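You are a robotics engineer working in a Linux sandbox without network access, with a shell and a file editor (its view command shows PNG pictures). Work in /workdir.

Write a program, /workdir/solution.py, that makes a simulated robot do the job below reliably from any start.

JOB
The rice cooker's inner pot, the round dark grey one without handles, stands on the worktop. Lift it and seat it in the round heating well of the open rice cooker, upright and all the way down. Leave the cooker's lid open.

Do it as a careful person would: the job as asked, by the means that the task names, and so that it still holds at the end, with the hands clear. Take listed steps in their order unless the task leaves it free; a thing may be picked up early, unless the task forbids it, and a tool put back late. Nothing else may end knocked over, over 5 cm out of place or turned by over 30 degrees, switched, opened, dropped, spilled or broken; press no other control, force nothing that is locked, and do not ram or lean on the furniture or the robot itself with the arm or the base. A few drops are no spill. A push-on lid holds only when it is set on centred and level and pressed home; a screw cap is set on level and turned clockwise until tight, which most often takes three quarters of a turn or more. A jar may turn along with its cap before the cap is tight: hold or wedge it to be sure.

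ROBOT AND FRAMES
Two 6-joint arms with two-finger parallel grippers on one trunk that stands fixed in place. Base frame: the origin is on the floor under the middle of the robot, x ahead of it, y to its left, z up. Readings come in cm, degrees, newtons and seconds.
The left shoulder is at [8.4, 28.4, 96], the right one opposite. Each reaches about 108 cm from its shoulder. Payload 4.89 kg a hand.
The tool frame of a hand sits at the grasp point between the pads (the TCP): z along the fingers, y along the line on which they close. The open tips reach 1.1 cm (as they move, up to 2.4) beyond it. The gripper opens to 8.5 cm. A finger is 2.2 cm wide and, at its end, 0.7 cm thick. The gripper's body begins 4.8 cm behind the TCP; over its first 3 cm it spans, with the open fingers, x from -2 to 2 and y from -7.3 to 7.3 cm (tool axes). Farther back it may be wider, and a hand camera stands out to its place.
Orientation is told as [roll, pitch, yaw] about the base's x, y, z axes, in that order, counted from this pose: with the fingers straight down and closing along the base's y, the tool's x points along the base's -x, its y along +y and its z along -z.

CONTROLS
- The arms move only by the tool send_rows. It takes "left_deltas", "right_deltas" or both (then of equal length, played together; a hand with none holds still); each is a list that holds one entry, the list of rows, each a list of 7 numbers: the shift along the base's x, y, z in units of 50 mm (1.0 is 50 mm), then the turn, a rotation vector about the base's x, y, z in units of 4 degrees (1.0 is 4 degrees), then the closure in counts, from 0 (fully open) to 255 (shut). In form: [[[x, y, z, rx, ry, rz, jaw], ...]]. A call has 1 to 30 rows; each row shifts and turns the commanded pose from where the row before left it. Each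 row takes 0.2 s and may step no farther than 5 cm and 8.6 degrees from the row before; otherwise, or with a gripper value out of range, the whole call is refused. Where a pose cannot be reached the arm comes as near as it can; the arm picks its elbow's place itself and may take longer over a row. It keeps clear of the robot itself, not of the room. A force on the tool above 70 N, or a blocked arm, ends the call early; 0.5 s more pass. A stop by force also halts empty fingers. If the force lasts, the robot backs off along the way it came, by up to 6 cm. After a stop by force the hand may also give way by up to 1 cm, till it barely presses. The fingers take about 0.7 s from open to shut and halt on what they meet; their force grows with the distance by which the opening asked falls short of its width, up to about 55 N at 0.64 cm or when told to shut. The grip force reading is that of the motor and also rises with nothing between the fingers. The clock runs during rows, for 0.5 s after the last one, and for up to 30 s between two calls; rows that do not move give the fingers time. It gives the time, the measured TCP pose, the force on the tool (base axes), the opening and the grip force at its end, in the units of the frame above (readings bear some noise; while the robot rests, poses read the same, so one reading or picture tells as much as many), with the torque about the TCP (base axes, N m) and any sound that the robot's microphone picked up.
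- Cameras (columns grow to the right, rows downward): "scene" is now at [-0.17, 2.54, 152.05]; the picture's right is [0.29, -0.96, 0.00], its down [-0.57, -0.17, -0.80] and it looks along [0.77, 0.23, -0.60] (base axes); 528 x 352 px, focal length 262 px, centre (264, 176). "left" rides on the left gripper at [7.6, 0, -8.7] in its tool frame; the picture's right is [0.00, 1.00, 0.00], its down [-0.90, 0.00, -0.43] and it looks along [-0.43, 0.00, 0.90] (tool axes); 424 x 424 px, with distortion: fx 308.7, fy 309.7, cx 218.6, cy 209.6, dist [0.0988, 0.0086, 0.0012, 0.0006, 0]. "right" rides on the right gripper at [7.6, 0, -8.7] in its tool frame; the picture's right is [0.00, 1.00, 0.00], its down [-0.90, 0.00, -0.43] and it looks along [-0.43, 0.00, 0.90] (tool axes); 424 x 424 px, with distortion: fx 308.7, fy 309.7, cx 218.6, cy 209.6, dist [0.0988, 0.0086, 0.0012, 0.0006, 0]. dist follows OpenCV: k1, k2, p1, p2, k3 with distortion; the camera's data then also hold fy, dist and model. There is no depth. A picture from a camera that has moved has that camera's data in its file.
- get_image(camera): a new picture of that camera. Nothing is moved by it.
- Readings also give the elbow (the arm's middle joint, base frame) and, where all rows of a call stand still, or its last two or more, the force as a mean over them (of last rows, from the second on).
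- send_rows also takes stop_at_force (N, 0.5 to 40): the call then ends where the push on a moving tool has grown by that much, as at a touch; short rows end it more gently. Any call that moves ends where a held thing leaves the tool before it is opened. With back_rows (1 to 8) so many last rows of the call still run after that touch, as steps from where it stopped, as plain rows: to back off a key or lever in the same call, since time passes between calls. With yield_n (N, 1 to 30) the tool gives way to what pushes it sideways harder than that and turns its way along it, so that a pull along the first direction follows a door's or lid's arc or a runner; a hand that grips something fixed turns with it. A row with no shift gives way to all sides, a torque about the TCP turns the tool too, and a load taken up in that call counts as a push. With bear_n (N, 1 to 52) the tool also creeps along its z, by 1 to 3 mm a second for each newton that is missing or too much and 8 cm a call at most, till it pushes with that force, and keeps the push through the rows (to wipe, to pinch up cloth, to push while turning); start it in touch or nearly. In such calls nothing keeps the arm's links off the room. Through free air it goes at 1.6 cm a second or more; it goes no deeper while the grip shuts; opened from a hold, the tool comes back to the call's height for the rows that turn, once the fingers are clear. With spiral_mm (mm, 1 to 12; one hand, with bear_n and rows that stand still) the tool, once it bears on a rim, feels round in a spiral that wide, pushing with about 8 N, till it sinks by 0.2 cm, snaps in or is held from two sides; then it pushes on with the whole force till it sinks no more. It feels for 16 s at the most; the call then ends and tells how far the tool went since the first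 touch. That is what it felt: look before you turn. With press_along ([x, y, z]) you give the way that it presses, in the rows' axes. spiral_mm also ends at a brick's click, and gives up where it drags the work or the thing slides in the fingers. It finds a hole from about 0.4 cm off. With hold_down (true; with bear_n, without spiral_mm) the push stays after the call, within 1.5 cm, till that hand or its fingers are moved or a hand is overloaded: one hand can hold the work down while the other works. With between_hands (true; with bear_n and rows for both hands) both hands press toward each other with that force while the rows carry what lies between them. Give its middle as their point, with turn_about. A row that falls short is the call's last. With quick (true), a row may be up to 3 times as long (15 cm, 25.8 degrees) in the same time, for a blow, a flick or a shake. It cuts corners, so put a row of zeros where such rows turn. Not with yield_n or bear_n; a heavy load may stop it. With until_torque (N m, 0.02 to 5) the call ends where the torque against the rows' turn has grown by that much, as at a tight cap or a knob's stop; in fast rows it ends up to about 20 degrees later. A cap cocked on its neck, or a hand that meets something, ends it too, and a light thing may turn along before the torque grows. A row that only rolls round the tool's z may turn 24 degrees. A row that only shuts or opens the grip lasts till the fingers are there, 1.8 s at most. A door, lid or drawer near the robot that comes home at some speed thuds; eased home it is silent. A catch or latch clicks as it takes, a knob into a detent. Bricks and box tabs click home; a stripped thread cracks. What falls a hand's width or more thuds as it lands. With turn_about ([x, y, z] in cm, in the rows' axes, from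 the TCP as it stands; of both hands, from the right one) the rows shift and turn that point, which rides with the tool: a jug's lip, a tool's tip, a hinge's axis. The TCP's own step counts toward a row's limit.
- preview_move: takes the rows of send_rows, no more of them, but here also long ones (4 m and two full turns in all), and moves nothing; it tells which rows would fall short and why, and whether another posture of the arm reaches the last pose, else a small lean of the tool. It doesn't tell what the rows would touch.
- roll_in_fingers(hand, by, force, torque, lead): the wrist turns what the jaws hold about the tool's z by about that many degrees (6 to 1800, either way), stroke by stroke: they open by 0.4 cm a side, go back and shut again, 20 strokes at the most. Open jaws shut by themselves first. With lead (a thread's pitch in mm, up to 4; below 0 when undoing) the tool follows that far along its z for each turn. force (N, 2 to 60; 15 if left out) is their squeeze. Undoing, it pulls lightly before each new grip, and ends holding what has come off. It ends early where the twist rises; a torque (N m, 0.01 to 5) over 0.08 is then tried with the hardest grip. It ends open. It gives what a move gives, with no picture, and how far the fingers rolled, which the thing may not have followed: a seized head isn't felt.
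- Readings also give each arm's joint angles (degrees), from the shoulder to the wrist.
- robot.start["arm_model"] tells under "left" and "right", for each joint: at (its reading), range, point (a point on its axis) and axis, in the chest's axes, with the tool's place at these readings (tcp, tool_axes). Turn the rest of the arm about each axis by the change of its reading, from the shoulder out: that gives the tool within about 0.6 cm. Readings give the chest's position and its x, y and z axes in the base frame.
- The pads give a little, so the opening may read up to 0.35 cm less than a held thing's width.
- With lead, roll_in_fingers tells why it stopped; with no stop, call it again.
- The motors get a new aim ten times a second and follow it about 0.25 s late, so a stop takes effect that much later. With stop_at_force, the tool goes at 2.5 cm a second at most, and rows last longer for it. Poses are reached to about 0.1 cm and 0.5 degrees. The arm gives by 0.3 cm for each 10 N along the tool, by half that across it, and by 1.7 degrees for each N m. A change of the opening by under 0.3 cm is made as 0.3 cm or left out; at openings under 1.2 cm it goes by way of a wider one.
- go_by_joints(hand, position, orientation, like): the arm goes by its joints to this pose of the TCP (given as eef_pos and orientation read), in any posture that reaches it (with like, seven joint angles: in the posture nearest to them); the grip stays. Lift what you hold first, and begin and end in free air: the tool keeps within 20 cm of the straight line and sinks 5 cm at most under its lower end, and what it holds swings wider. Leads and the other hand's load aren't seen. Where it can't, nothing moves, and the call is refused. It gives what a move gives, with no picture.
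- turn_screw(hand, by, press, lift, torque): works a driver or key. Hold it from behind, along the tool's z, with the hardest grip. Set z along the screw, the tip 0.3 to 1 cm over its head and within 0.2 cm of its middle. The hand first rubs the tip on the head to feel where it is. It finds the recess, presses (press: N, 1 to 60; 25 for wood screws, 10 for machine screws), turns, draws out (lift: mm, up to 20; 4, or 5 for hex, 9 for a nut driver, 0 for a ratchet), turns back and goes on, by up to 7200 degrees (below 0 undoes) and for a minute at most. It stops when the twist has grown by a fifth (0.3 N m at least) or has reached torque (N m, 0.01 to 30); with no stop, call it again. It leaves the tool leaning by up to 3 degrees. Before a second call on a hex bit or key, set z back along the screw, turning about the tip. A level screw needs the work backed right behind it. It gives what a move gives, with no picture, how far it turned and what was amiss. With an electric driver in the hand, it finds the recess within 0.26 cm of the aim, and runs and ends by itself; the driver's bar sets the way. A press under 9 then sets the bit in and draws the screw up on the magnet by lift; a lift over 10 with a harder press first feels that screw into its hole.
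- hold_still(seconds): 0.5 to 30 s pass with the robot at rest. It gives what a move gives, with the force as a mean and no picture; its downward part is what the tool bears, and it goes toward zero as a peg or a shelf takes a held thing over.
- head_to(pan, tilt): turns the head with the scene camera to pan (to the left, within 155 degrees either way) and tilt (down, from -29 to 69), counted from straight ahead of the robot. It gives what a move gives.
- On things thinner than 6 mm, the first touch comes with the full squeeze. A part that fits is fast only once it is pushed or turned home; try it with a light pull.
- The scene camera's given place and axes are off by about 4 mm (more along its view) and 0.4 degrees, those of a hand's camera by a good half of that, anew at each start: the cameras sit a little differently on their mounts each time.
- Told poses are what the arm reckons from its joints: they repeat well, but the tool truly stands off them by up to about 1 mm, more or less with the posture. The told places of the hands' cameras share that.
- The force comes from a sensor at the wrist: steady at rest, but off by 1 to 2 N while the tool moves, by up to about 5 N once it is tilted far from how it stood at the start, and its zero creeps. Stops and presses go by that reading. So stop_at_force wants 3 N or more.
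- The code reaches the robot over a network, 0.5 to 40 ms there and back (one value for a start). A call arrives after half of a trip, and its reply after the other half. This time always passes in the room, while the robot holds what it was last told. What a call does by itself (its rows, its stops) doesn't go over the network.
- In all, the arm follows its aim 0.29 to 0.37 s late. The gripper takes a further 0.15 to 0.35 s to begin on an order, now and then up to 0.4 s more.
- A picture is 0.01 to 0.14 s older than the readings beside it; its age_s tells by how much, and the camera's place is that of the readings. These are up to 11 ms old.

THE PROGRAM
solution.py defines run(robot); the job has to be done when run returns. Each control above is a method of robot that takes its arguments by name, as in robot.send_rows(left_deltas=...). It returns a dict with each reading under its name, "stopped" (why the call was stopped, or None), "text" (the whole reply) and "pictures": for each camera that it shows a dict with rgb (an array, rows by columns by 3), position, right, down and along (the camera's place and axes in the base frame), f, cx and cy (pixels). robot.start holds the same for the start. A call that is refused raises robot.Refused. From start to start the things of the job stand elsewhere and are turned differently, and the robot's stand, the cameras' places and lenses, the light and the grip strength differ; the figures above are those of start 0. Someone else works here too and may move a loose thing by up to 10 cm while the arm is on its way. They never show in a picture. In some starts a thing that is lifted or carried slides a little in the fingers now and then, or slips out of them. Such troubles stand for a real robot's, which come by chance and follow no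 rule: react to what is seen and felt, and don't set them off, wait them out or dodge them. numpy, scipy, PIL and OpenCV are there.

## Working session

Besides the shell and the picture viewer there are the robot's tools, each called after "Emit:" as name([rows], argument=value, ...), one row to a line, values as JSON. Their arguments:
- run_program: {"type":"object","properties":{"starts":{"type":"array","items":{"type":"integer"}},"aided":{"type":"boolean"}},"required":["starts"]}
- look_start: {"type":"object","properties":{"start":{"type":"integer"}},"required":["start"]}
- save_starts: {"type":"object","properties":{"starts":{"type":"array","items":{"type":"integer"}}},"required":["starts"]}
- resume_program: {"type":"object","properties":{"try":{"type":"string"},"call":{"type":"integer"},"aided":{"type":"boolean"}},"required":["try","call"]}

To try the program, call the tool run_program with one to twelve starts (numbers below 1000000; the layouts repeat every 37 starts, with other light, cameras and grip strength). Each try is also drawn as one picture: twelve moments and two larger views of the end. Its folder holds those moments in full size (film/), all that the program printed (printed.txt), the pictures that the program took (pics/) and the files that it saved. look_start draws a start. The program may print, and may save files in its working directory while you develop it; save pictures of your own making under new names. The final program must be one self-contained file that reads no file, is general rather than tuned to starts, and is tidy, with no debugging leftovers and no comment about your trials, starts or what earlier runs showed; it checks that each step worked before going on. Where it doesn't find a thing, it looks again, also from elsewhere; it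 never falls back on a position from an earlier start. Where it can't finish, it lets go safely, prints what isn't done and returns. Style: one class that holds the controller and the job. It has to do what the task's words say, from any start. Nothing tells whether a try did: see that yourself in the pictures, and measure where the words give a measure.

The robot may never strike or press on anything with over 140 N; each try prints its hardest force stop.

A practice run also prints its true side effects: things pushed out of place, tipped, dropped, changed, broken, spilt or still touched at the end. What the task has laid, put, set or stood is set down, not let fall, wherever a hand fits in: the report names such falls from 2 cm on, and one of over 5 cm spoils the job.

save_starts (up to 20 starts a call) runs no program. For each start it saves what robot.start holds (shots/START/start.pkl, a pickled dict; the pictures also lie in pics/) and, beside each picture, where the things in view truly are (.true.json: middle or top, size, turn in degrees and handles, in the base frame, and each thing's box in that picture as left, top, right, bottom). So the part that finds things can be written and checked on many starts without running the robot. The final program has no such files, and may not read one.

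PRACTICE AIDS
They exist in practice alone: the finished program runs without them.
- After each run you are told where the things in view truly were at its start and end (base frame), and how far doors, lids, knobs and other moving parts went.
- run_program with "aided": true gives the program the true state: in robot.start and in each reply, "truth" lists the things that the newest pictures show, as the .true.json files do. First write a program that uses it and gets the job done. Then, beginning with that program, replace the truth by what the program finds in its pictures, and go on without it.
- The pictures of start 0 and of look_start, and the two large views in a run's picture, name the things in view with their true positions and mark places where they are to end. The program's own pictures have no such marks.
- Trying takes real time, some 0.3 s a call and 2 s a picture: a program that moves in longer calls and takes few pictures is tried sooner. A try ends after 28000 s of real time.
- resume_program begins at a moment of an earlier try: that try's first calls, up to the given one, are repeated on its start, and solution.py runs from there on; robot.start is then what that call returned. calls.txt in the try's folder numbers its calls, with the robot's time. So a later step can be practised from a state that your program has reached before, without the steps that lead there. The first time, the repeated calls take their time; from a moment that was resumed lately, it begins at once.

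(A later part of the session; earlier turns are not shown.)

View /workdir/dev/m1.png

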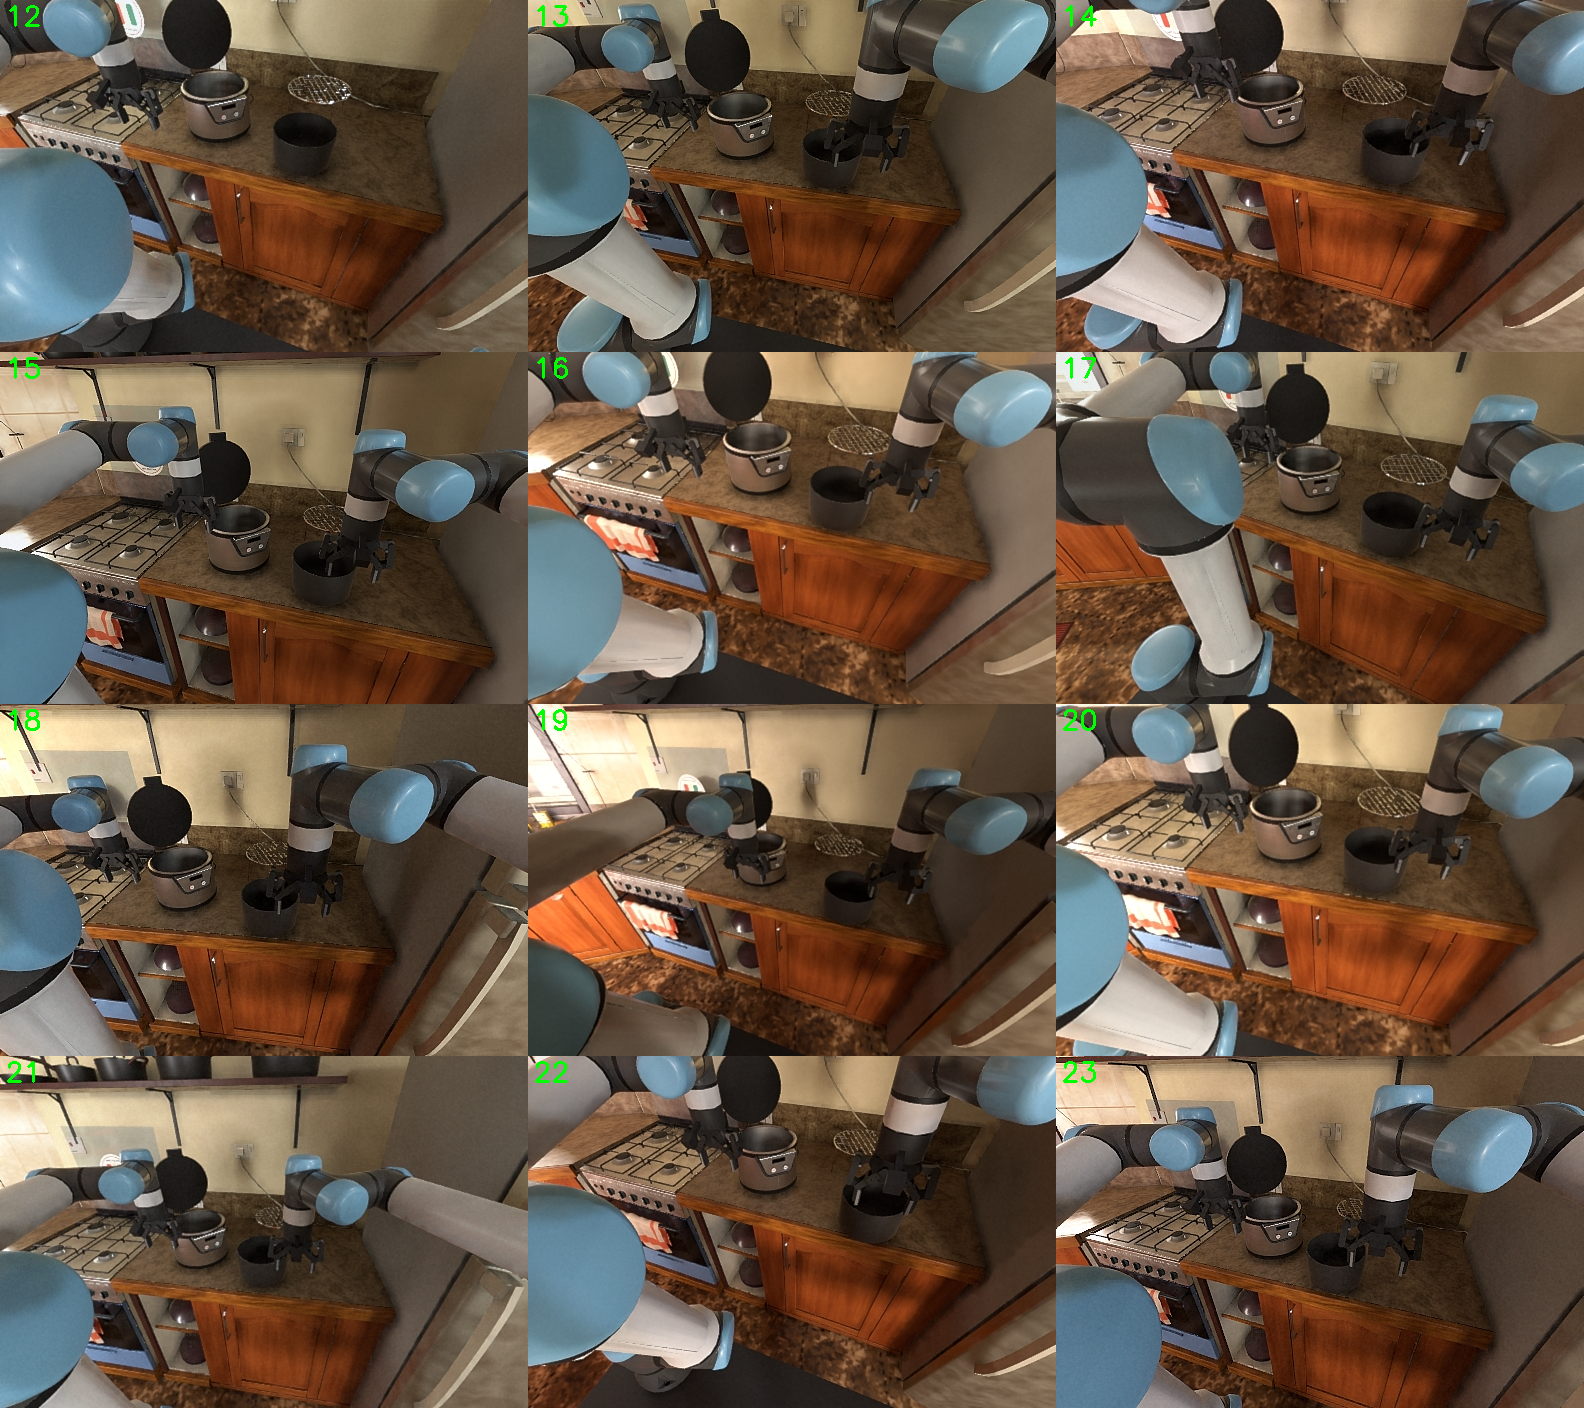

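View /workdir/dev/m2.png

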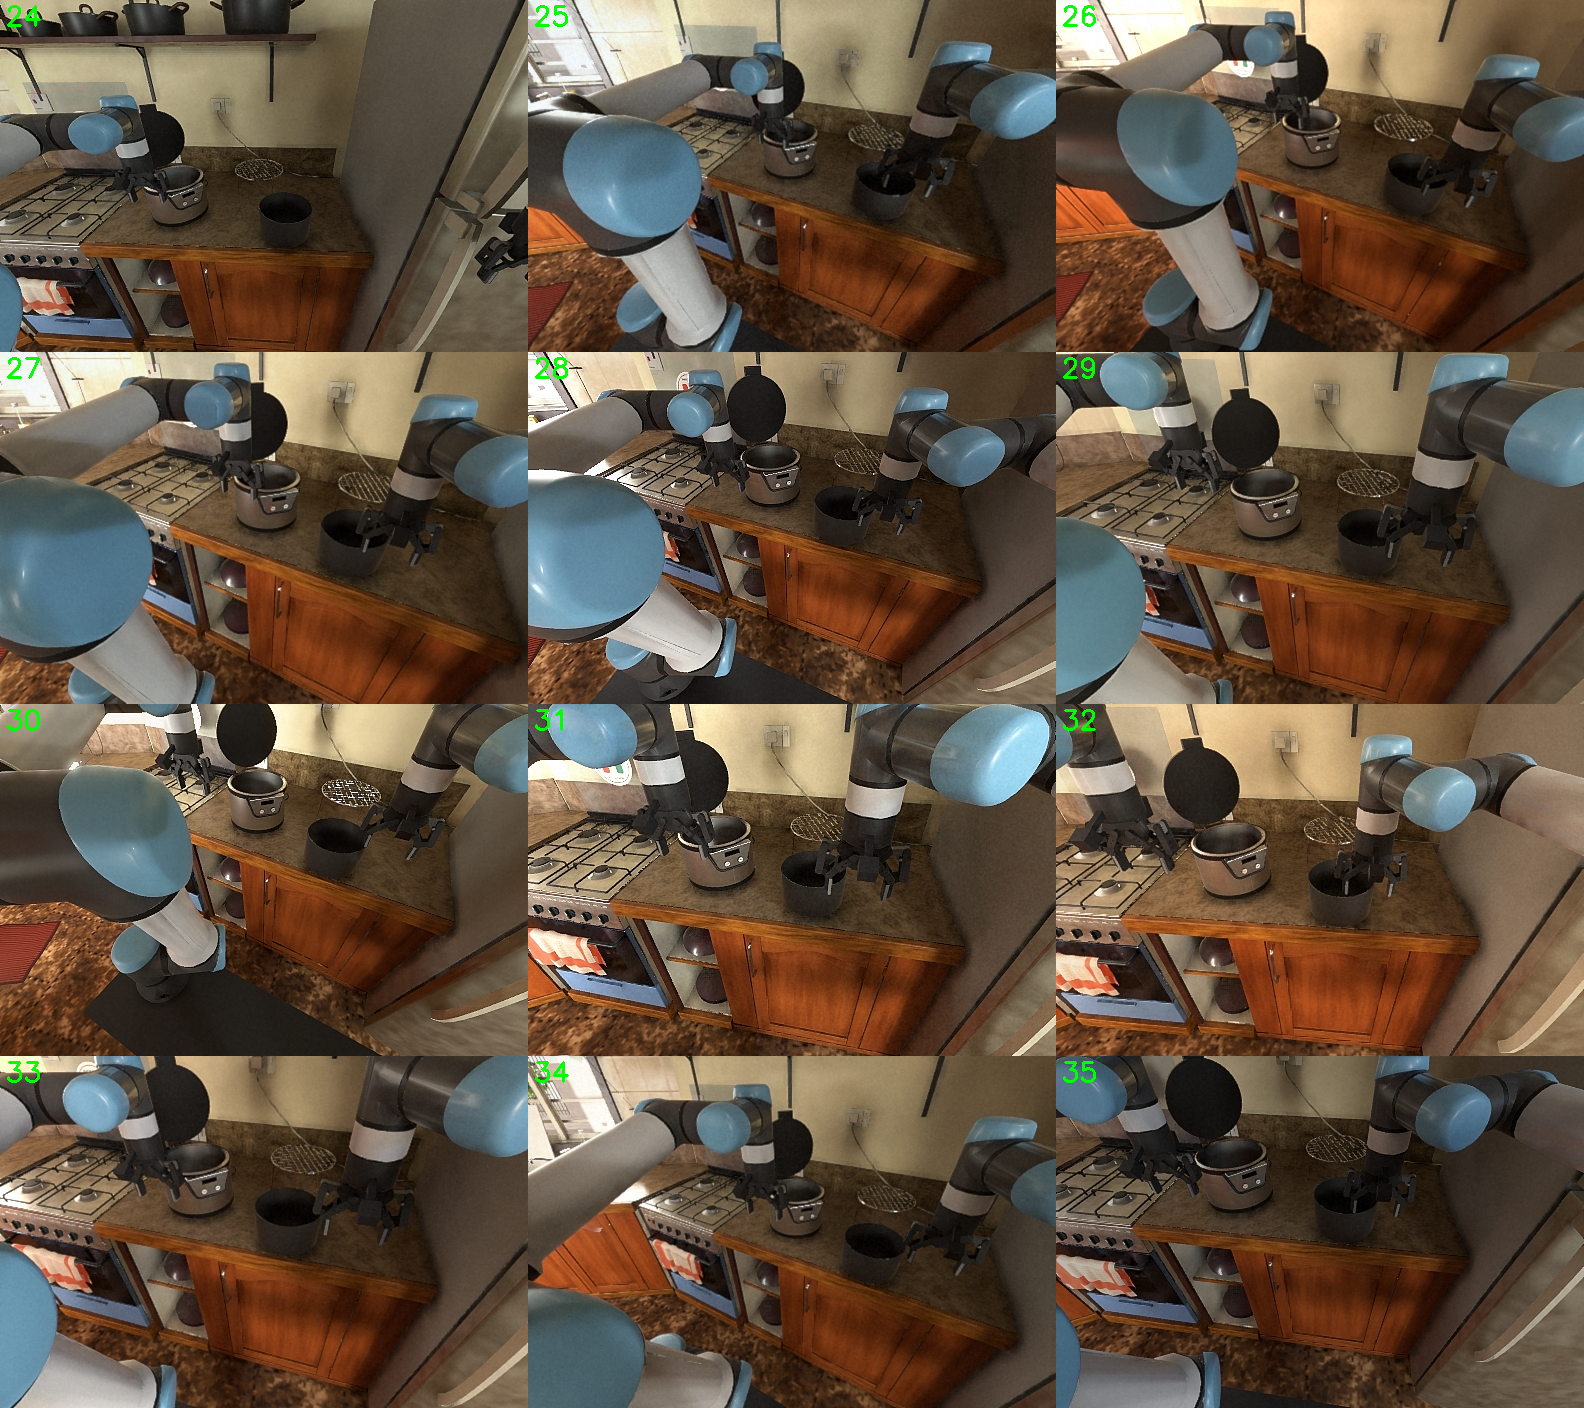

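```bash
cd /workdir; python3 -c "
import json,glob,pickle
for s in range(37):
    T={}
    for f in glob.glob(f'shots/{s}/pics/*.true.json'):
        for t in json.load(open(f))['things']: T[t['name']]=t
    d=pickle.load(open(f'shots/{s}/start.pkl','rb'))
    P=d.get('pictures',d)
    print(s,[(k[12:],v['centre'],v.get('yaw')) for k,v in T.items() if 'stop' not in k], P['scene']['f'],P['left']['f'],P['right']['f'],P['scene']['position'])
"; python3 -c "
import cv2
a=cv2.imread('runs/003_start4/pics/000_scene.png');cv2.imwrite('dev/t.png',cv2.resize(a,None,fx=2.5,fy=2.5,interpolation=cv2.INTER_CUBIC))"
```

```text
0 [('pot', [72.2, -4.9, 94.1], -136.0), ('cook key', [72.8, 38.3, 100.7], None), ('', [85.1, 47.1, 97.0], -45.0)] 262.2 308.7 308.7 [ -0.17   2.54 152.05]
1 [('pot', [75.7, 8.2, 94.1], -88.0), ('cook key', [72.8, 38.3, 100.7], None), ('', [85.1, 47.1, 97.0], -45.0)] 209.2 308.7 308.7 [ -0.19   3.1  152.48]
2 [('pot', [71.0, 0.5, 94.1], -144.0), ('cook key', [72.8, 38.3, 100.7], None), ('', [85.1, 47.1, 97.0], -45.0)] 205.6 308.7 308.7 [ -0.16   1.97 151.71]
3 [('pot', [70.5, -4.0, 94.1], -116.0), ('cook key', [72.8, 43.3, 100.7], None), ('', [85.1, 52.1, 97.0], -45.0)] 252.7 308.7 308.7 [ -0.77   1.43 150.38]
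4 [('pot', [51.1, -53.9, 94.1], 41.0)] 202.7 308.7 308.7 [-7.0000e-02 -2.6500e+00  1.5237e+02]
5 [('pot', [71.3, 15.0, 94.1], 38.0), ('', [85.1, 52.1, 97.0], -45.0)] 268.1 308.7 308.7 [ -0.92   3.83 151.52]
6 [('pot', [70.0, 0.5, 94.1], -9.0), ('cook key', [72.8, 38.3, 100.7], None)] 207.0 308.7 308.7 [ -1.14   3.09 150.58]
7 [('pot', [72.3, 6.3, 94.1], -167.0), ('cook key', [72.8, 38.3, 100.7], None)] 202.4 308.7 308.7 [-1.2000e-01  1.4700e+00  1.5157e+02]
8 [('pot', [72.7, 1.2, 94.1], -164.0), ('cook key', [72.8, 38.3, 100.7], None), ('', [85.1, 47.1, 97.0], -45.0)] 248.8 308.7 308.7 [ -0.61   1.63 150.71]
9 [('pot', [75.8, 0.5, 94.1], -7.0), ('', [85.1, 42.1, 97.0], -45.0), ('lid', [96.1, 53.0, 121.6], None)] 211.5 308.7 308.7 [  0.46   0.94 152.96]
10 [('pot', [70.2, 10.3, 94.1], 85.0), ('cook key', [72.8, 38.3, 100.7], None), ('', [85.1, 47.1, 97.0], -45.0)] 232.2 308.7 308.7 [ -0.9    4.59 152.48]
11 [('pot', [75.8, 6.3, 94.1], 1.0), ('cook key', [77.8, 33.3, 100.7], None)] 226.4 308.7 308.7 [ -0.55   4.15 152.79]
12 [('pot', [74.4, 13.2, 94.1], 17.0), ('cook key', [72.8, 43.3, 100.7], None)] 255.1 308.7 308.7 [ -0.75   2.71 150.98]
13 [('pot', [72.6, 2.2, 94.1], 180.0), ('', [85.1, 42.1, 97.0], -45.0), ('lid', [96.1, 53.0, 121.6], None)] 235.0 308.7 308.7 [ -0.35   1.69 151.18]
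14 [('pot', [74.7, -2.5, 94.1], 96.0), ('cook key', [72.8, 38.3, 100.7], None), ('', [85.1, 47.1, 97.0], -45.0)] 257.6 308.7 308.7 [ -0.62   2.32 150.97]
15 [('pot', [74.6, 1.0, 94.1], 98.0), ('cook key', [72.8, 28.3, 100.7], None), ('', [85.1, 37.1, 97.0], -45.0), ('lid', [96.1, 48.0, 121.6], None)] 251.4 308.7 308.7 [  0.24   2.43 153.18]
16 [('pot', [71.9, 6.1, 94.1], 60.0), ('cook key', [72.8, 33.3, 100.7], None)] 247.1 308.7 308.7 [ -0.77   2.34 150.74]
17 [('pot', [73.9, 13.4, 94.1], 22.0), ('cook key', [72.8, 43.3, 100.7], None), ('', [85.1, 52.1, 97.0], -45.0), ('lid', [96.1, 63.0, 121.6], None)] 259.3 308.7 308.7 [ -0.91   3.86 151.57]
18 [('pot', [71.8, 7.0, 94.1], 58.0), ('', [85.1, 47.1, 97.0], -45.0), ('lid', [96.1, 58.0, 121.6], None)] 231.5 308.7 308.7 [  0.38   1.09 152.73]
19 [('pot', [70.1, -0.6, 94.1], 72.0), ('cook key', [72.8, 38.3, 100.7], None)] 200.9 308.7 308.7 [ -0.18   2.69 152.13]
20 [('pot', [73.8, 1.5, 94.1], 98.0), ('cook key', [72.8, 28.3, 100.7], None), ('', [85.1, 37.1, 97.0], -45.0)] 261.9 308.7 308.7 [ -0.45   2.03 151.15]
21 [('pot', [74.6, 13.6, 94.1], -83.0), ('cook key', [72.8, 38.3, 100.7], None), ('', [85.1, 47.1, 97.0], -45.0)] 212.6 308.7 308.7 [  0.43   1.44 153.08]
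22 [('pot', [69.4, -0.5, 94.1], -178.0), ('cook key', [72.8, 38.3, 100.7], None), ('', [85.1, 47.1, 97.0], -45.0)] 238.9 308.7 308.7 [ -0.97   2.78 150.65]
23 [('pot', [71.6, 19.0, 94.1], -87.0), ('cook key', [72.8, 43.3, 100.7], None), ('', [85.1, 52.1, 97.0], -45.0)] 241.7 308.7 308.7 [4.0000e-02 2.7600e+00 1.5283e+02]
24 [('pot', [72.3, -4.6, 94.1], 162.0), ('cook key', [72.8, 38.3, 100.7], None), ('', [85.1, 47.1, 97.0], -45.0)] 210.5 308.7 308.7 [  0.62   0.49 153.44]
25 [('pot', [74.0, -3.1, 94.1], 98.0), ('cook key', [72.8, 33.3, 100.7], None), ('', [85.1, 42.1, 97.0], -45.0), ('lid', [96.1, 53.0, 121.6], None)] 218.1 308.7 308.7 [ -0.55   3.46 151.96]
26 [('pot', [73.8, -1.5, 94.1], -160.0), ('cook key', [72.8, 38.3, 100.7], None), ('', [85.1, 47.1, 97.0], -45.0), ('lid', [96.1, 58.0, 121.6], None)] 228.7 308.7 308.7 [ -0.73   3.61 151.69]
27 [('pot', [74.1, 9.0, 94.1], 111.0), ('cook key', [72.8, 38.3, 100.7], None), ('', [85.1, 47.1, 97.0], -45.0)] 260.0 308.7 308.7 [ -0.76   4.04 152.07]
28 [('pot', [70.5, 10.3, 94.1], -83.0), ('cook key', [72.8, 38.3, 100.7], None), ('', [85.1, 47.1, 97.0], -45.0)] 228.3 308.7 308.7 [ -0.78   3.08 151.16]
29 [('pot', [73.4, 4.4, 94.1], 165.0), ('cook key', [72.8, 38.3, 100.7], None)] 263.1 308.7 308.7 [-6.0000e-02  2.3300e+00  1.5216e+02]
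30 [('pot', [71.2, 10.8, 94.1], 152.0), ('cook key', [72.8, 43.3, 100.7], None)] 221.5 308.7 308.7 [ -1.52   3.65 150.41]
31 [('pot', [75.3, 8.6, 94.1], 179.0), ('cook key', [72.8, 38.3, 100.7], None)] 269.9 308.7 308.7 [3.0000e-02 1.6300e+00 1.5199e+02]
32 [('pot', [71.9, 0.3, 94.1], -86.0), ('cook key', [72.8, 33.3, 100.7], None)] 266.2 308.7 308.7 [  0.17   0.77 152.06]
33 [('pot', [71.3, 13.1, 94.1], 6.0), ('cook key', [72.8, 43.3, 100.7], None), ('', [85.1, 52.1, 97.0], -45.0)] 270.5 308.7 308.7 [ -0.35   2.27 151.46]
34 [('pot', [70.9, 7.6, 94.1], 72.0), ('cook key', [72.8, 38.3, 100.7], None)] 223.1 308.7 308.7 [ -0.73   4.03 152.14]
35 [('pot', [72.3, 2.5, 94.1], -74.0), ('cook key', [72.8, 38.3, 100.7], None)] 257.8 308.7 308.7 [ -0.3    1.14 151.11]
36 [('pot', [73.3, 8.6, 94.1], -62.0), ('', [85.1, 47.1, 97.0], -45.0), ('lid', [96.1, 58.0, 121.6], None)] 216.7 308.7 308.7 [  0.34   1.05 152.58]
```

View /workdir/dev/t.png

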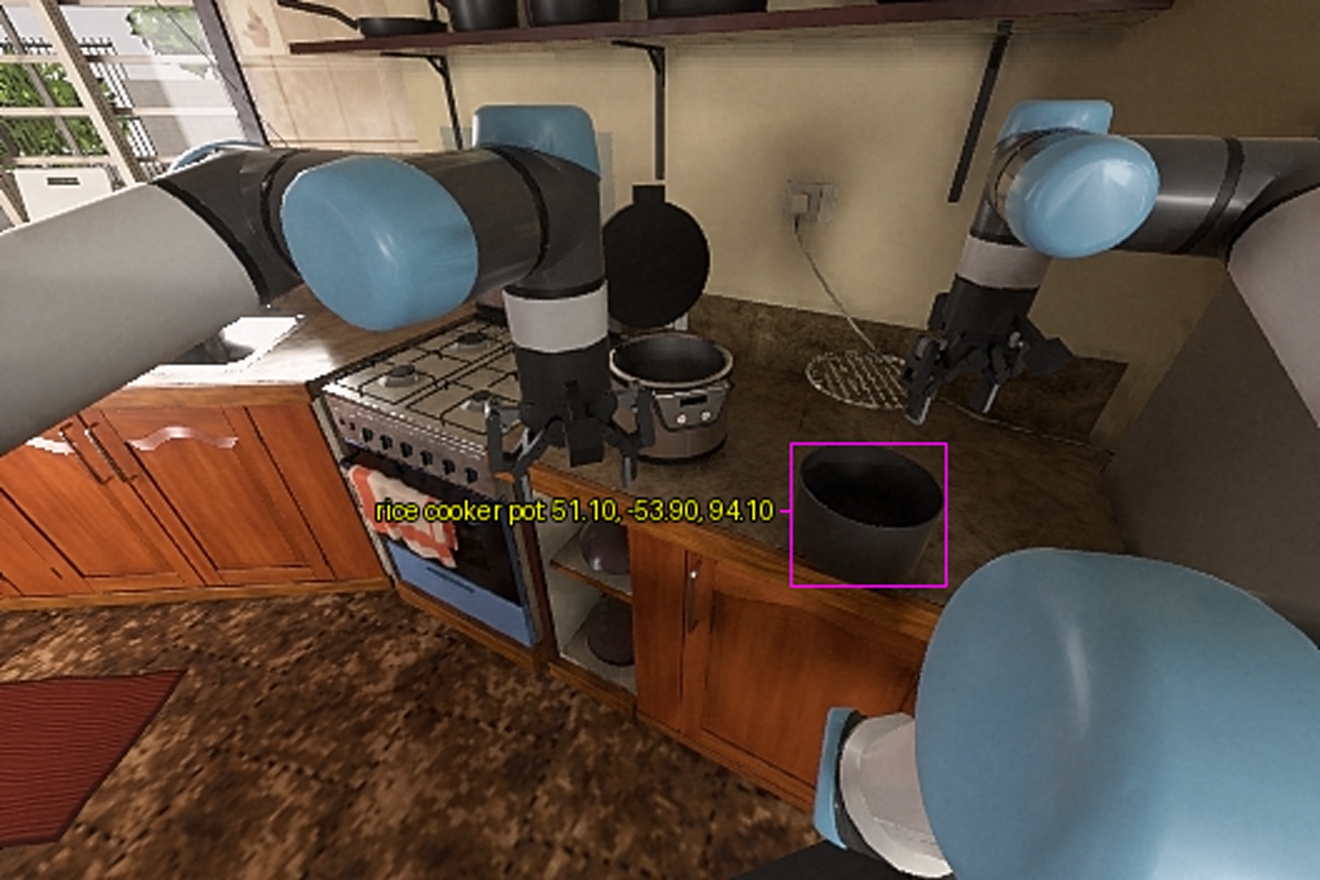

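```bash
cd /workdir; cat > dev/base.py <<'E'
import numpy as np, cv2, pickle
from scipy.spatial.transform import Rotation as Rot
R0=np.diag([-1.,1,-1])
def ori(rpy): return Rot.from_euler('xyz',rpy,degrees=True).as_matrix()@R0
class B:
    def __init__(s,robot):
        s.r=robot; s.last=robot.start; s.jaw={'left':0,'right':0}; s.n=0; s.log=[]
    def pose(s,h): return np.array(s.last[h+'_eef_pos'],float), ori(s.last[h+'_orientation'])
    def rows(s,h,p,R,step=4.0,turn=7.0,jaw=None):
        p0,Ra=s.pose(h)
        d=np.array(p,float)-p0; rv=np.degrees(Rot.from_matrix(R@Ra.T).as_rotvec())
        n=int(max(1,np.ceil(np.linalg.norm(d)/step),np.ceil(np.linalg.norm(rv)/turn)))
        if jaw is not None: s.jaw[h]=jaw
        return [[*map(float,d/n/5),*map(float,rv/n/4),s.jaw[h]]]*n
    def send(s,h,rows,**k):
        for i in range(0,len(rows),30):
            s.last=s.r.send_rows(**{h+'_deltas':[rows[i:i+30]]},**k)
            if s.last['stopped']: break
        s.show(h)
        return s.last
    def show(s,h):
        L=s.last
        print(h,'t',L['t'],'p',L[h+'_eef_pos'],'o',L[h+'_orientation'],'F',L[h+'_wrist_force'],'T',L[h+'_ft_torque'],'gap',L[h+'_finger_gap'],L[h+'_grasp_force'],'J',L[h+'_joint angles'],'stop',L['stopped'], 'pics',list(L.get('pictures',{})))
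    def go(s,h,p,rpy,step=4.0,turn=7.0,jaw=None,**k):
        R=ori(rpy) if np.ndim(rpy)==1 else rpy
        return s.send(h,s.rows(h,p,R,step,turn,jaw),**k)
    def pic(s,c,tag=''):
        r=s.r.get_image(camera=c); p=r['pictures'][c]
        s.log.append(dict(cam=c,tag=tag,pic=p,truth=r.get('truth'),read={k:v for k,v in s.last.items() if k not in('pictures','truth')}))
        pickle.dump(s.log,open('log.pkl','wb'))
        return p
E
cat dev/base.py > solution.py; cat >> solution.py <<'E'
def run(robot):
    b=B(robot)
    print(robot.start.keys())
    r=robot.head_to(pan=10,tilt=15); print(r['text']); b.pic('scene')
    r=robot.head_to(pan=-30,tilt=30); b.pic('scene')
    r=robot.head_to(pan=15,tilt=35)
    b.go('left',[55,40,128],[0,0,0]); print(b.last['text'], b.last.keys())
    b.pic('left')
    b.go('left',[70,32,128],[0,0,45]); b.pic('left')
    b.go('left',[78,40,128],[0,0,45]); b.pic('left'); b.pic('scene')
    b.go('left',[78,40,118],[0,0,45]); b.pic('left')
    b.go('left',[70,32,118],[0,0,45]); b.pic('left')
    b.go('left',[70,47,120],[0,0,0]); b.pic('left')
    b.go('left',[78,47,120],[0,0,0]); b.pic('left')
    b.go('left',[78,55,120],[0,0,-45]); b.pic('left')
    b.go('left',[55,55,120],[0,0,0]); b.pic('left')
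    b.go('right',[60,-5,120],[0,0,0]); b.pic('right')
    b.go('right',[70,-5,120],[0,0,0]); b.pic('right')
    b.go('right',[70,-5,110],[0,0,0]); b.pic('right')
    b.go('right',[50,-5,120],[0,0,0]); b.pic('right'); b.pic('scene')
    p=robot.preview_move(right_deltas=[[[5,9,0,0,0,0,0]]]); print(p)
    p=robot.preview_move(right_deltas=[[[10,12,0,0,0,0,0]]]); print(p)
E
```

```text
(no output)
```

Emit:
run_program(starts=[0], aided=true)

```text
start 0: the program ran to its end; ended at 25 s after 35 calls; force stops 0; side effects: none; picture: runs/004_start0/film.png
truly, at the start (base frame, cm): rice cooker pot middle [72.2, -4.9, 94.1], turned -136.0 degrees; rice cooker cook key middle [72.8, 38.3, 100.7], slid to -0.0 (shut 0.0, open 0.3); rice cooker stop key middle [76.4, 34.8, 100.7], slid to -0.0 (shut 0.0, open 0.3); rice cooker middle [85.1, 47.1, 97.0], turned -45.0 degrees
truly, at the end (base frame, cm): rice cooker pot middle [72.2, -4.9, 94.1], turned -136.0 degrees; rice cooker middle [85.1, 47.1, 97.0], turned -45.0 degrees; rice cooker lid middle [96.1, 58.0, 121.6], turned to 91.5 degrees (shut 0.0, open 92.0)
truly, parts that move: rice cooker cook key slides from 0 (shut) to 3 (open) mm: -0 at the start, -0 to -0 on the way, -0 at the end; rice cooker stop key slides from 0 (shut) to 3 (open) mm: -0 at the start, -0 to -0 on the way, -0 at the end; rice cooker lid turns from 0 (shut) to 92 (open) degrees: 91.5 at the start, 91.5 to 91.5 on the way, 91.5 at the end
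90.1, -30.2] stop None pics []
right t 20.8 p [59.96, -5.01, 119.97] o [0.1, 0.1, 0.1] F [0.0, -0.7, -0.2] T [0.09, 0.01, -0.01] gap 8.51 0.0 J [22.6, 21.9, 0.0, 55.2, 77.0, 89.9, 22.5] stop None pics []
right t 22.1 p [69.98, -4.98, 120.13] o [0.1, 0.0, 0.1] F [-0.6, 0.6, 0.0] T [-0.08, -0.08, -0.01] gap 8.51 0.2 J [19.6, 38.6, 0.0, 28.7, 67.3, 89.9, 19.5] stop None pics []
right t 23.3 p [70.06, -4.99, 109.94] o [0.0, 0.0, 0.1] F [-0.4, 0.0, 0.4] T [-0.01, -0.04, 0.0] gap 8.51 0.0 J [19.6, 33.9, 0.0, 51.9, 85.8, 90.0, 19.5] stop None pics []
right t 25.2 p [50.07, -5.02, 119.98] o [0.0, 0.0, -0.5] F [0.2, 0.4, 0.3] T [-0.06, 0.04, -0.01] gap 8.51 0.1 J [26.5, 9.8, 0.0, 70.9, 80.7, 90.0, 27.0] stop None pics []
{'stopped': None, 'text': 'right hand would fall short: row 1 (row 1: joint 3 at its end (1 is at the shoulder); short by 30.6 cm and 0.0 degrees; no clear posture reaches the last pose from here)', 'right hand would fall short': 'row 1 (row 1: joint 3 at its end (1 is at the shoulder); short by 30.6 cm and 0.0 degrees; no clear posture reaches the last pose from here)', 'truth': [{'name': 'rice cooker pot', 'centre': [72.2, -4.9, 94.1], 'size': [22.0, 22.0, 14.2], 'yaw': -136.0, 'tilt': 0, 'foot_top_z': [87.0, 101.2]}, {'name': 'rice cooker', 'centre': [85.1, 47.1, 97.0], 'size': [26.4, 29.2, 20.0], 'yaw': -45.0, 'tilt': 0, 'foot_top_z': [87.0, 107.1]}, {'name': 'rice cooker lid', 'centre': [96.1, 58.0, 121.6], 'handles': [[95.7, 57.7, 136.5]], 'moves': 'turns', 'axis': [-0.71, 0.71, 0.0], 'pivot': [94.9, 56.9, 107.5], 'now': 91.5, 'shut_open': [0.0, 92.0]}], 'pictures': {}}
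{'stopped': None, 'text': 'right hand would fall short: row 1 (row 1: joint 3 at its end (1 is at the shoulder); short by 58.1 cm and 0.0 degrees; no clear posture reaches the last pose from here)', 'right hand would fall short': 'row 1 (row 1: joint 3 at its end (1 is at the shoulder); short by 58.1 cm and 0.0 degrees; no clear posture reaches the last pose from here)', 'truth': [{'name': 'rice cooker pot', 'centre': [72.2, -4.9, 94.1], 'size': [22.0, 22.0, 14.2], 'yaw': -136.0, 'tilt': 0, 'foot_top_z': [87.0, 101.2]}, {'name': 'rice cooker', 'centre': [85.1, 47.1, 97.0], 'size': [26.4, 29.2, 20.0], 'yaw': -45.0, 'tilt': 0, 'foot_top_z': [87.0, 107.1]}, {'name': 'rice cooker lid', 'centre': [96.1, 58.0, 121.6], 'handles': [[95.7, 57.7, 136.5]], 'moves': 'turns', 'axis': [-0.71, 0.71, 0.0], 'pivot': [94.9, 56.9, 107.5], 'now': 91.5, 'shut_open': [0.0, 92.0]}], 'pictures': {}}
```

```bash
cd /workdir; ls runs/004_start0 runs/004_start0/pics; cut -c1-260 runs/004_start0/printed.txt; cat > dev/mont.py <<'E'
import sys,pickle,numpy as np,cv2
L=pickle.load(open(sys.argv[1]+'/log.pkl','rb'))
cams=sys.argv[2].split(',')
idx=[i for i,e in enumerate(L) if e['cam'] in cams]
if len(sys.argv)>3: idx=eval(sys.argv[3])
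sc=float(sys.argv[4]) if len(sys.argv)>4 else 1
ims=[]
for i in idx:
    im=cv2.resize(L[i]['pic']['rgb'],None,fx=sc,fy=sc,interpolation=cv2.INTER_CUBIC)
    cv2.putText(im,f"{i} {L[i]['tag']}",(5,20),0,0.6,(0,255,0),2); ims.append(im)
H=max(i.shape[0] for i in ims);W=max(i.shape[1] for i in ims)
ims=[np.pad(i,((0,H-i.shape[0]),(0,W-i.shape[1]),(0,0))) for i in ims]
n=min(len(ims),max(1,1750//W))
while len(ims)%n: ims.append(np.zeros_like(ims[0]))
cv2.imwrite('dev/t.png',np.vstack([np.hstack(ims[i:i+n]) for i in range(0,len(ims),n)])[:,:,::-1])
E
python3 dev/mont.py runs/004_start0 scene; cp dev/t.png dev/t2.png; python3 dev/mont.py runs/004_start0 left,right
```

```text
runs/004_start0:
calls.txt
film
film.png
log.pkl
pics
printed.txt
solution.py

runs/004_start0/pics:
000_left.json
000_left.png
000_right.json
000_right.png
000_scene.json
000_scene.png
002_scene.json
002_scene.png
004_scene.json
004_scene.png
007_left.json
007_left.png
010_left.json
010_left.png
012_left.json
012_left.png
013_scene.json
013_scene.png
015_left.json
015_left.png
017_left.json
017_left.png
019_left.json
019_left.png
022_left.json
022_left.png
024_left.json
024_left.png
026_left.json
026_left.png
029_right.json
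029_right.png
031_right.json
031_right.png
033_right.json
033_right.png
035_right.json
035_right.png
036_scene.json
036_scene.png
dict_keys(['stopped', 'text', 't', 'left_eef_pos', 'left_orientation', 'left_wrist_force', 'left_ft_torque', 'left_finger_gap', 'left_grasp_force', 'left_joint angles', 'left_elbow', 'right_eef_pos', 'right_orientation', 'right_wrist_force', 'right_ft_torque',
t: 1.3
left_eef_pos: [48.71, 35.84, 114.19]
left_orientation: [0.0, 0.0, -0.1]
left_wrist_force: [-0.1, 0.1, 0.1]
left_ft_torque: [-0.01, -0.01, 0.0]
left_finger_gap: 8.51
left_grasp_force: 0.1
left_joint angles: [-9.8, -11.1, 0.0, 100.0, 89.0, 90.0, -9.9]
left_elbow: [-1.89, 39.9, 137.68]
right_eef_pos: [47.33, -2.76, 115.08]
right_orientation: [0.0, 0.0, 0.1]
right_wrist_force: [-0.2, 0.1, -0.2]
right_ft_torque: [-0.02, -0.03, 0.0]
right_finger_gap: 8.51
right_grasp_force: 0.0
right_joint angles: [29.9, 8.4, 0.0, 79.8, 88.2, 90.0, 29.9]
right_elbow: [11.0, -38.31, 138.0]
chest position: [0.01, -0.01, 95.99]
chest axes: [[1.0, 0.0, 0.0], [0.0, 1.0, 0.0], [0.0, 0.0, 1.0]]
head pan, tilt: [10.1, 15.1]
left t 5.8 p [55.0, 40.03, 128.0] o [0.0, 0.0, -0.1] F [0.0, -0.5, -0.3] T [0.06, 0.0, -0.01] gap 8.51 0.0 J [-13.5, 0.6, 0.0, 68.9, 69.6, 90.0, -13.6] stop None pics []
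t: 5.8
left_eef_pos: [55.0, 40.03, 128.0]
left_orientation: [0.0, 0.0, -0.1]
left_wrist_force: [0.0, -0.5, -0.3]
left_ft_torque: [0.06, 0.0, -0.01]
left_finger_gap: 8.51
left_grasp_force: 0.0
left_joint angles: [-13.5, 0.6, 0.0, 68.9, 69.6, 90.0, -13.6]
left_elbow: [6.57, 41.42, 138.51]
right_eef_pos: [47.33, -2.75, 115.09]
right_orientation: [0.0, 0.0, 0.1]
right_wrist_force: [0.1, 0.0, -0.3]
right_ft_torque: [0.0, 0.01, 0.0]
right_finger_gap: 8.51
right_grasp_force: 0.1
right_joint angles: [29.9, 8.4, 0.0, 79.8, 88.2, 90.0, 29.9]
right_elbow: [11.0, -38.31, 138.0]
left joints allow a turn about the tool's z of: [160.0, -180.0]
chest position: [0.01, -0.01, 95.99]
chest axes: [[1.0, 0.0, 0.0], [0.0, 1.0, 0.0], [0.0, 0.0, 1.0]]
head pan, tilt: [15.0, 34.9] dict_keys(['stopped', 'text', 't', 'left_eef_pos', 'left_orientation', 'left_wrist_force', 'left_ft_torque', 'left_finger_gap', 'left_grasp_force', 'left_joint angles', 'left_elbow', 'right_eef_pos', 'right_orientation', 'right_wri
left t 7.9 p [69.95, 31.86, 127.96] o [-0.1, 0.2, 45.0] F [0.1, -0.2, 0.2] T [0.01, 0.02, 0.0] gap 8.51 0.0 J [-3.0, 25.8, 0.0, 37.0, 62.7, 89.8, 42.0] stop None pics []
left t 9.3 p [76.67, 38.84, 127.91] o [0.2, -0.3, 45.0] F [0.3, -0.4, 0.8] T [0.05, 0.04, 0.0] gap 8.51 0.1 J [-8.3, 46.1, 0.0, 1.1, 47.4, 90.3, 36.7] stop None pics []
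left t 10.7 p [77.97, 39.94, 118.07] o [-0.2, -0.1, 45.0] F [0.1, -0.7, 0.4] T [0.09, 0.03, 0.02] gap 8.51 0.1 J [-9.1, 32.6, 0.0, 42.0, 74.8, 89.9, 35.8] stop None pics []
left t 11.9 p [70.0, 32.0, 117.93] o [0.0, 0.1, 45.0] F [0.1, -0.1, -0.2] T [0.02, 0.02, 0.0] gap 8.51 0.1 J [-3.1, 20.2, 0.0, 60.6, 80.7, 90.0, 41.9] stop None pics []
left t 14.0 p [70.01, 47.01, 120.1] o [-0.1, 0.2, 0.4] F [0.2, -0.4, 0.6] T [0.06, 0.03, -0.01] gap 8.51 0.1 J [-16.6, 20.1, 0.0, 57.5, 77.4, 89.9, -16.2] stop None pics []
left t 15.2 p [77.99, 46.99, 119.9] o [0.1, 0.0, -0.2] F [0.2, 0.3, -0.2] T [-0.05, 0.01, 0.0] gap 8.51 0.1 J [-14.6, 34.1, 0.0, 36.6, 70.8, 90.1, -14.9] stop None pics []
left t 17.3 p [78.01, 54.96, 119.99] o [-0.1, -0.3, -45.1] F [0.1, -0.2, 0.2] T [0.04, 0.01, 0.0] gap 8.51 0.1 J [-20.9, 36.5, 0.0, 32.6, 69.1, 89.7, -66.0] stop None pics []
left t 19.3 p [54.89, 55.05, 120.03] o [0.2, -0.1, 0.0] F [-0.1, -0.1, 0.0] T [0.04, 0.0, -0.01] gap 8.51 0.1 J [-30.2, -0.1, 0.0, 81.8, 81.9, 90.1, -30.2] stop None pics []
right t 20.8 p [59.96, -5.01, 119.97] o [0.1, 0.1, 0.1] F [0.0, -0.7, -0.2] T [0.09, 0.01, -0.01] gap 8.51 0.0 J [22.6, 21.9, 0.0, 55.2, 77.0, 89.9, 22.5] stop None pics []
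right t 22.1 p [69.98, -4.98, 120.13] o [0.1, 0.0, 0.1] F [-0.6, 0.6, 0.0] T [-0.08, -0.08, -0.01] gap 8.51 0.2 J [19.6, 38.6, 0.0, 28.7, 67.3, 89.9, 19.5] stop None pics []
right t 23.3 p [70.06, -4.99, 109.94] o [0.0, 0.0, 0.1] F [-0.4, 0.0, 0.4] T [-0.01, -0.04, 0.0] gap 8.51 0.0 J [19.6, 33.9, 0.0, 51.9, 85.8, 90.0, 19.5] stop None pics []
right t 25.2 p [50.07, -5.02, 119.98] o [0.0, 0.0, -0.5] F [0.2, 0.4, 0.3] T [-0.06, 0.04, -0.01] gap 8.51 0.1 J [26.5, 9.8, 0.0, 70.9, 80.7, 90.0, 27.0] stop None pics []
{'stopped': None, 'text': 'right hand would fall short: row 1 (row 1: joint 3 at its end (1 is at the shoulder); short by 30.6 cm and 0.0 degrees; no clear posture reaches the last pose from here)', 'right hand would fall short': 'row 1 (row 1: joint 3 at its 
{'stopped': None, 'text': 'right hand would fall short: row 1 (row 1: joint 3 at its end (1 is at the shoulder); short by 58.1 cm and 0.0 degrees; no clear posture reaches the last pose from here)', 'right hand would fall short': 'row 1 (row 1: joint 3 at its 
```

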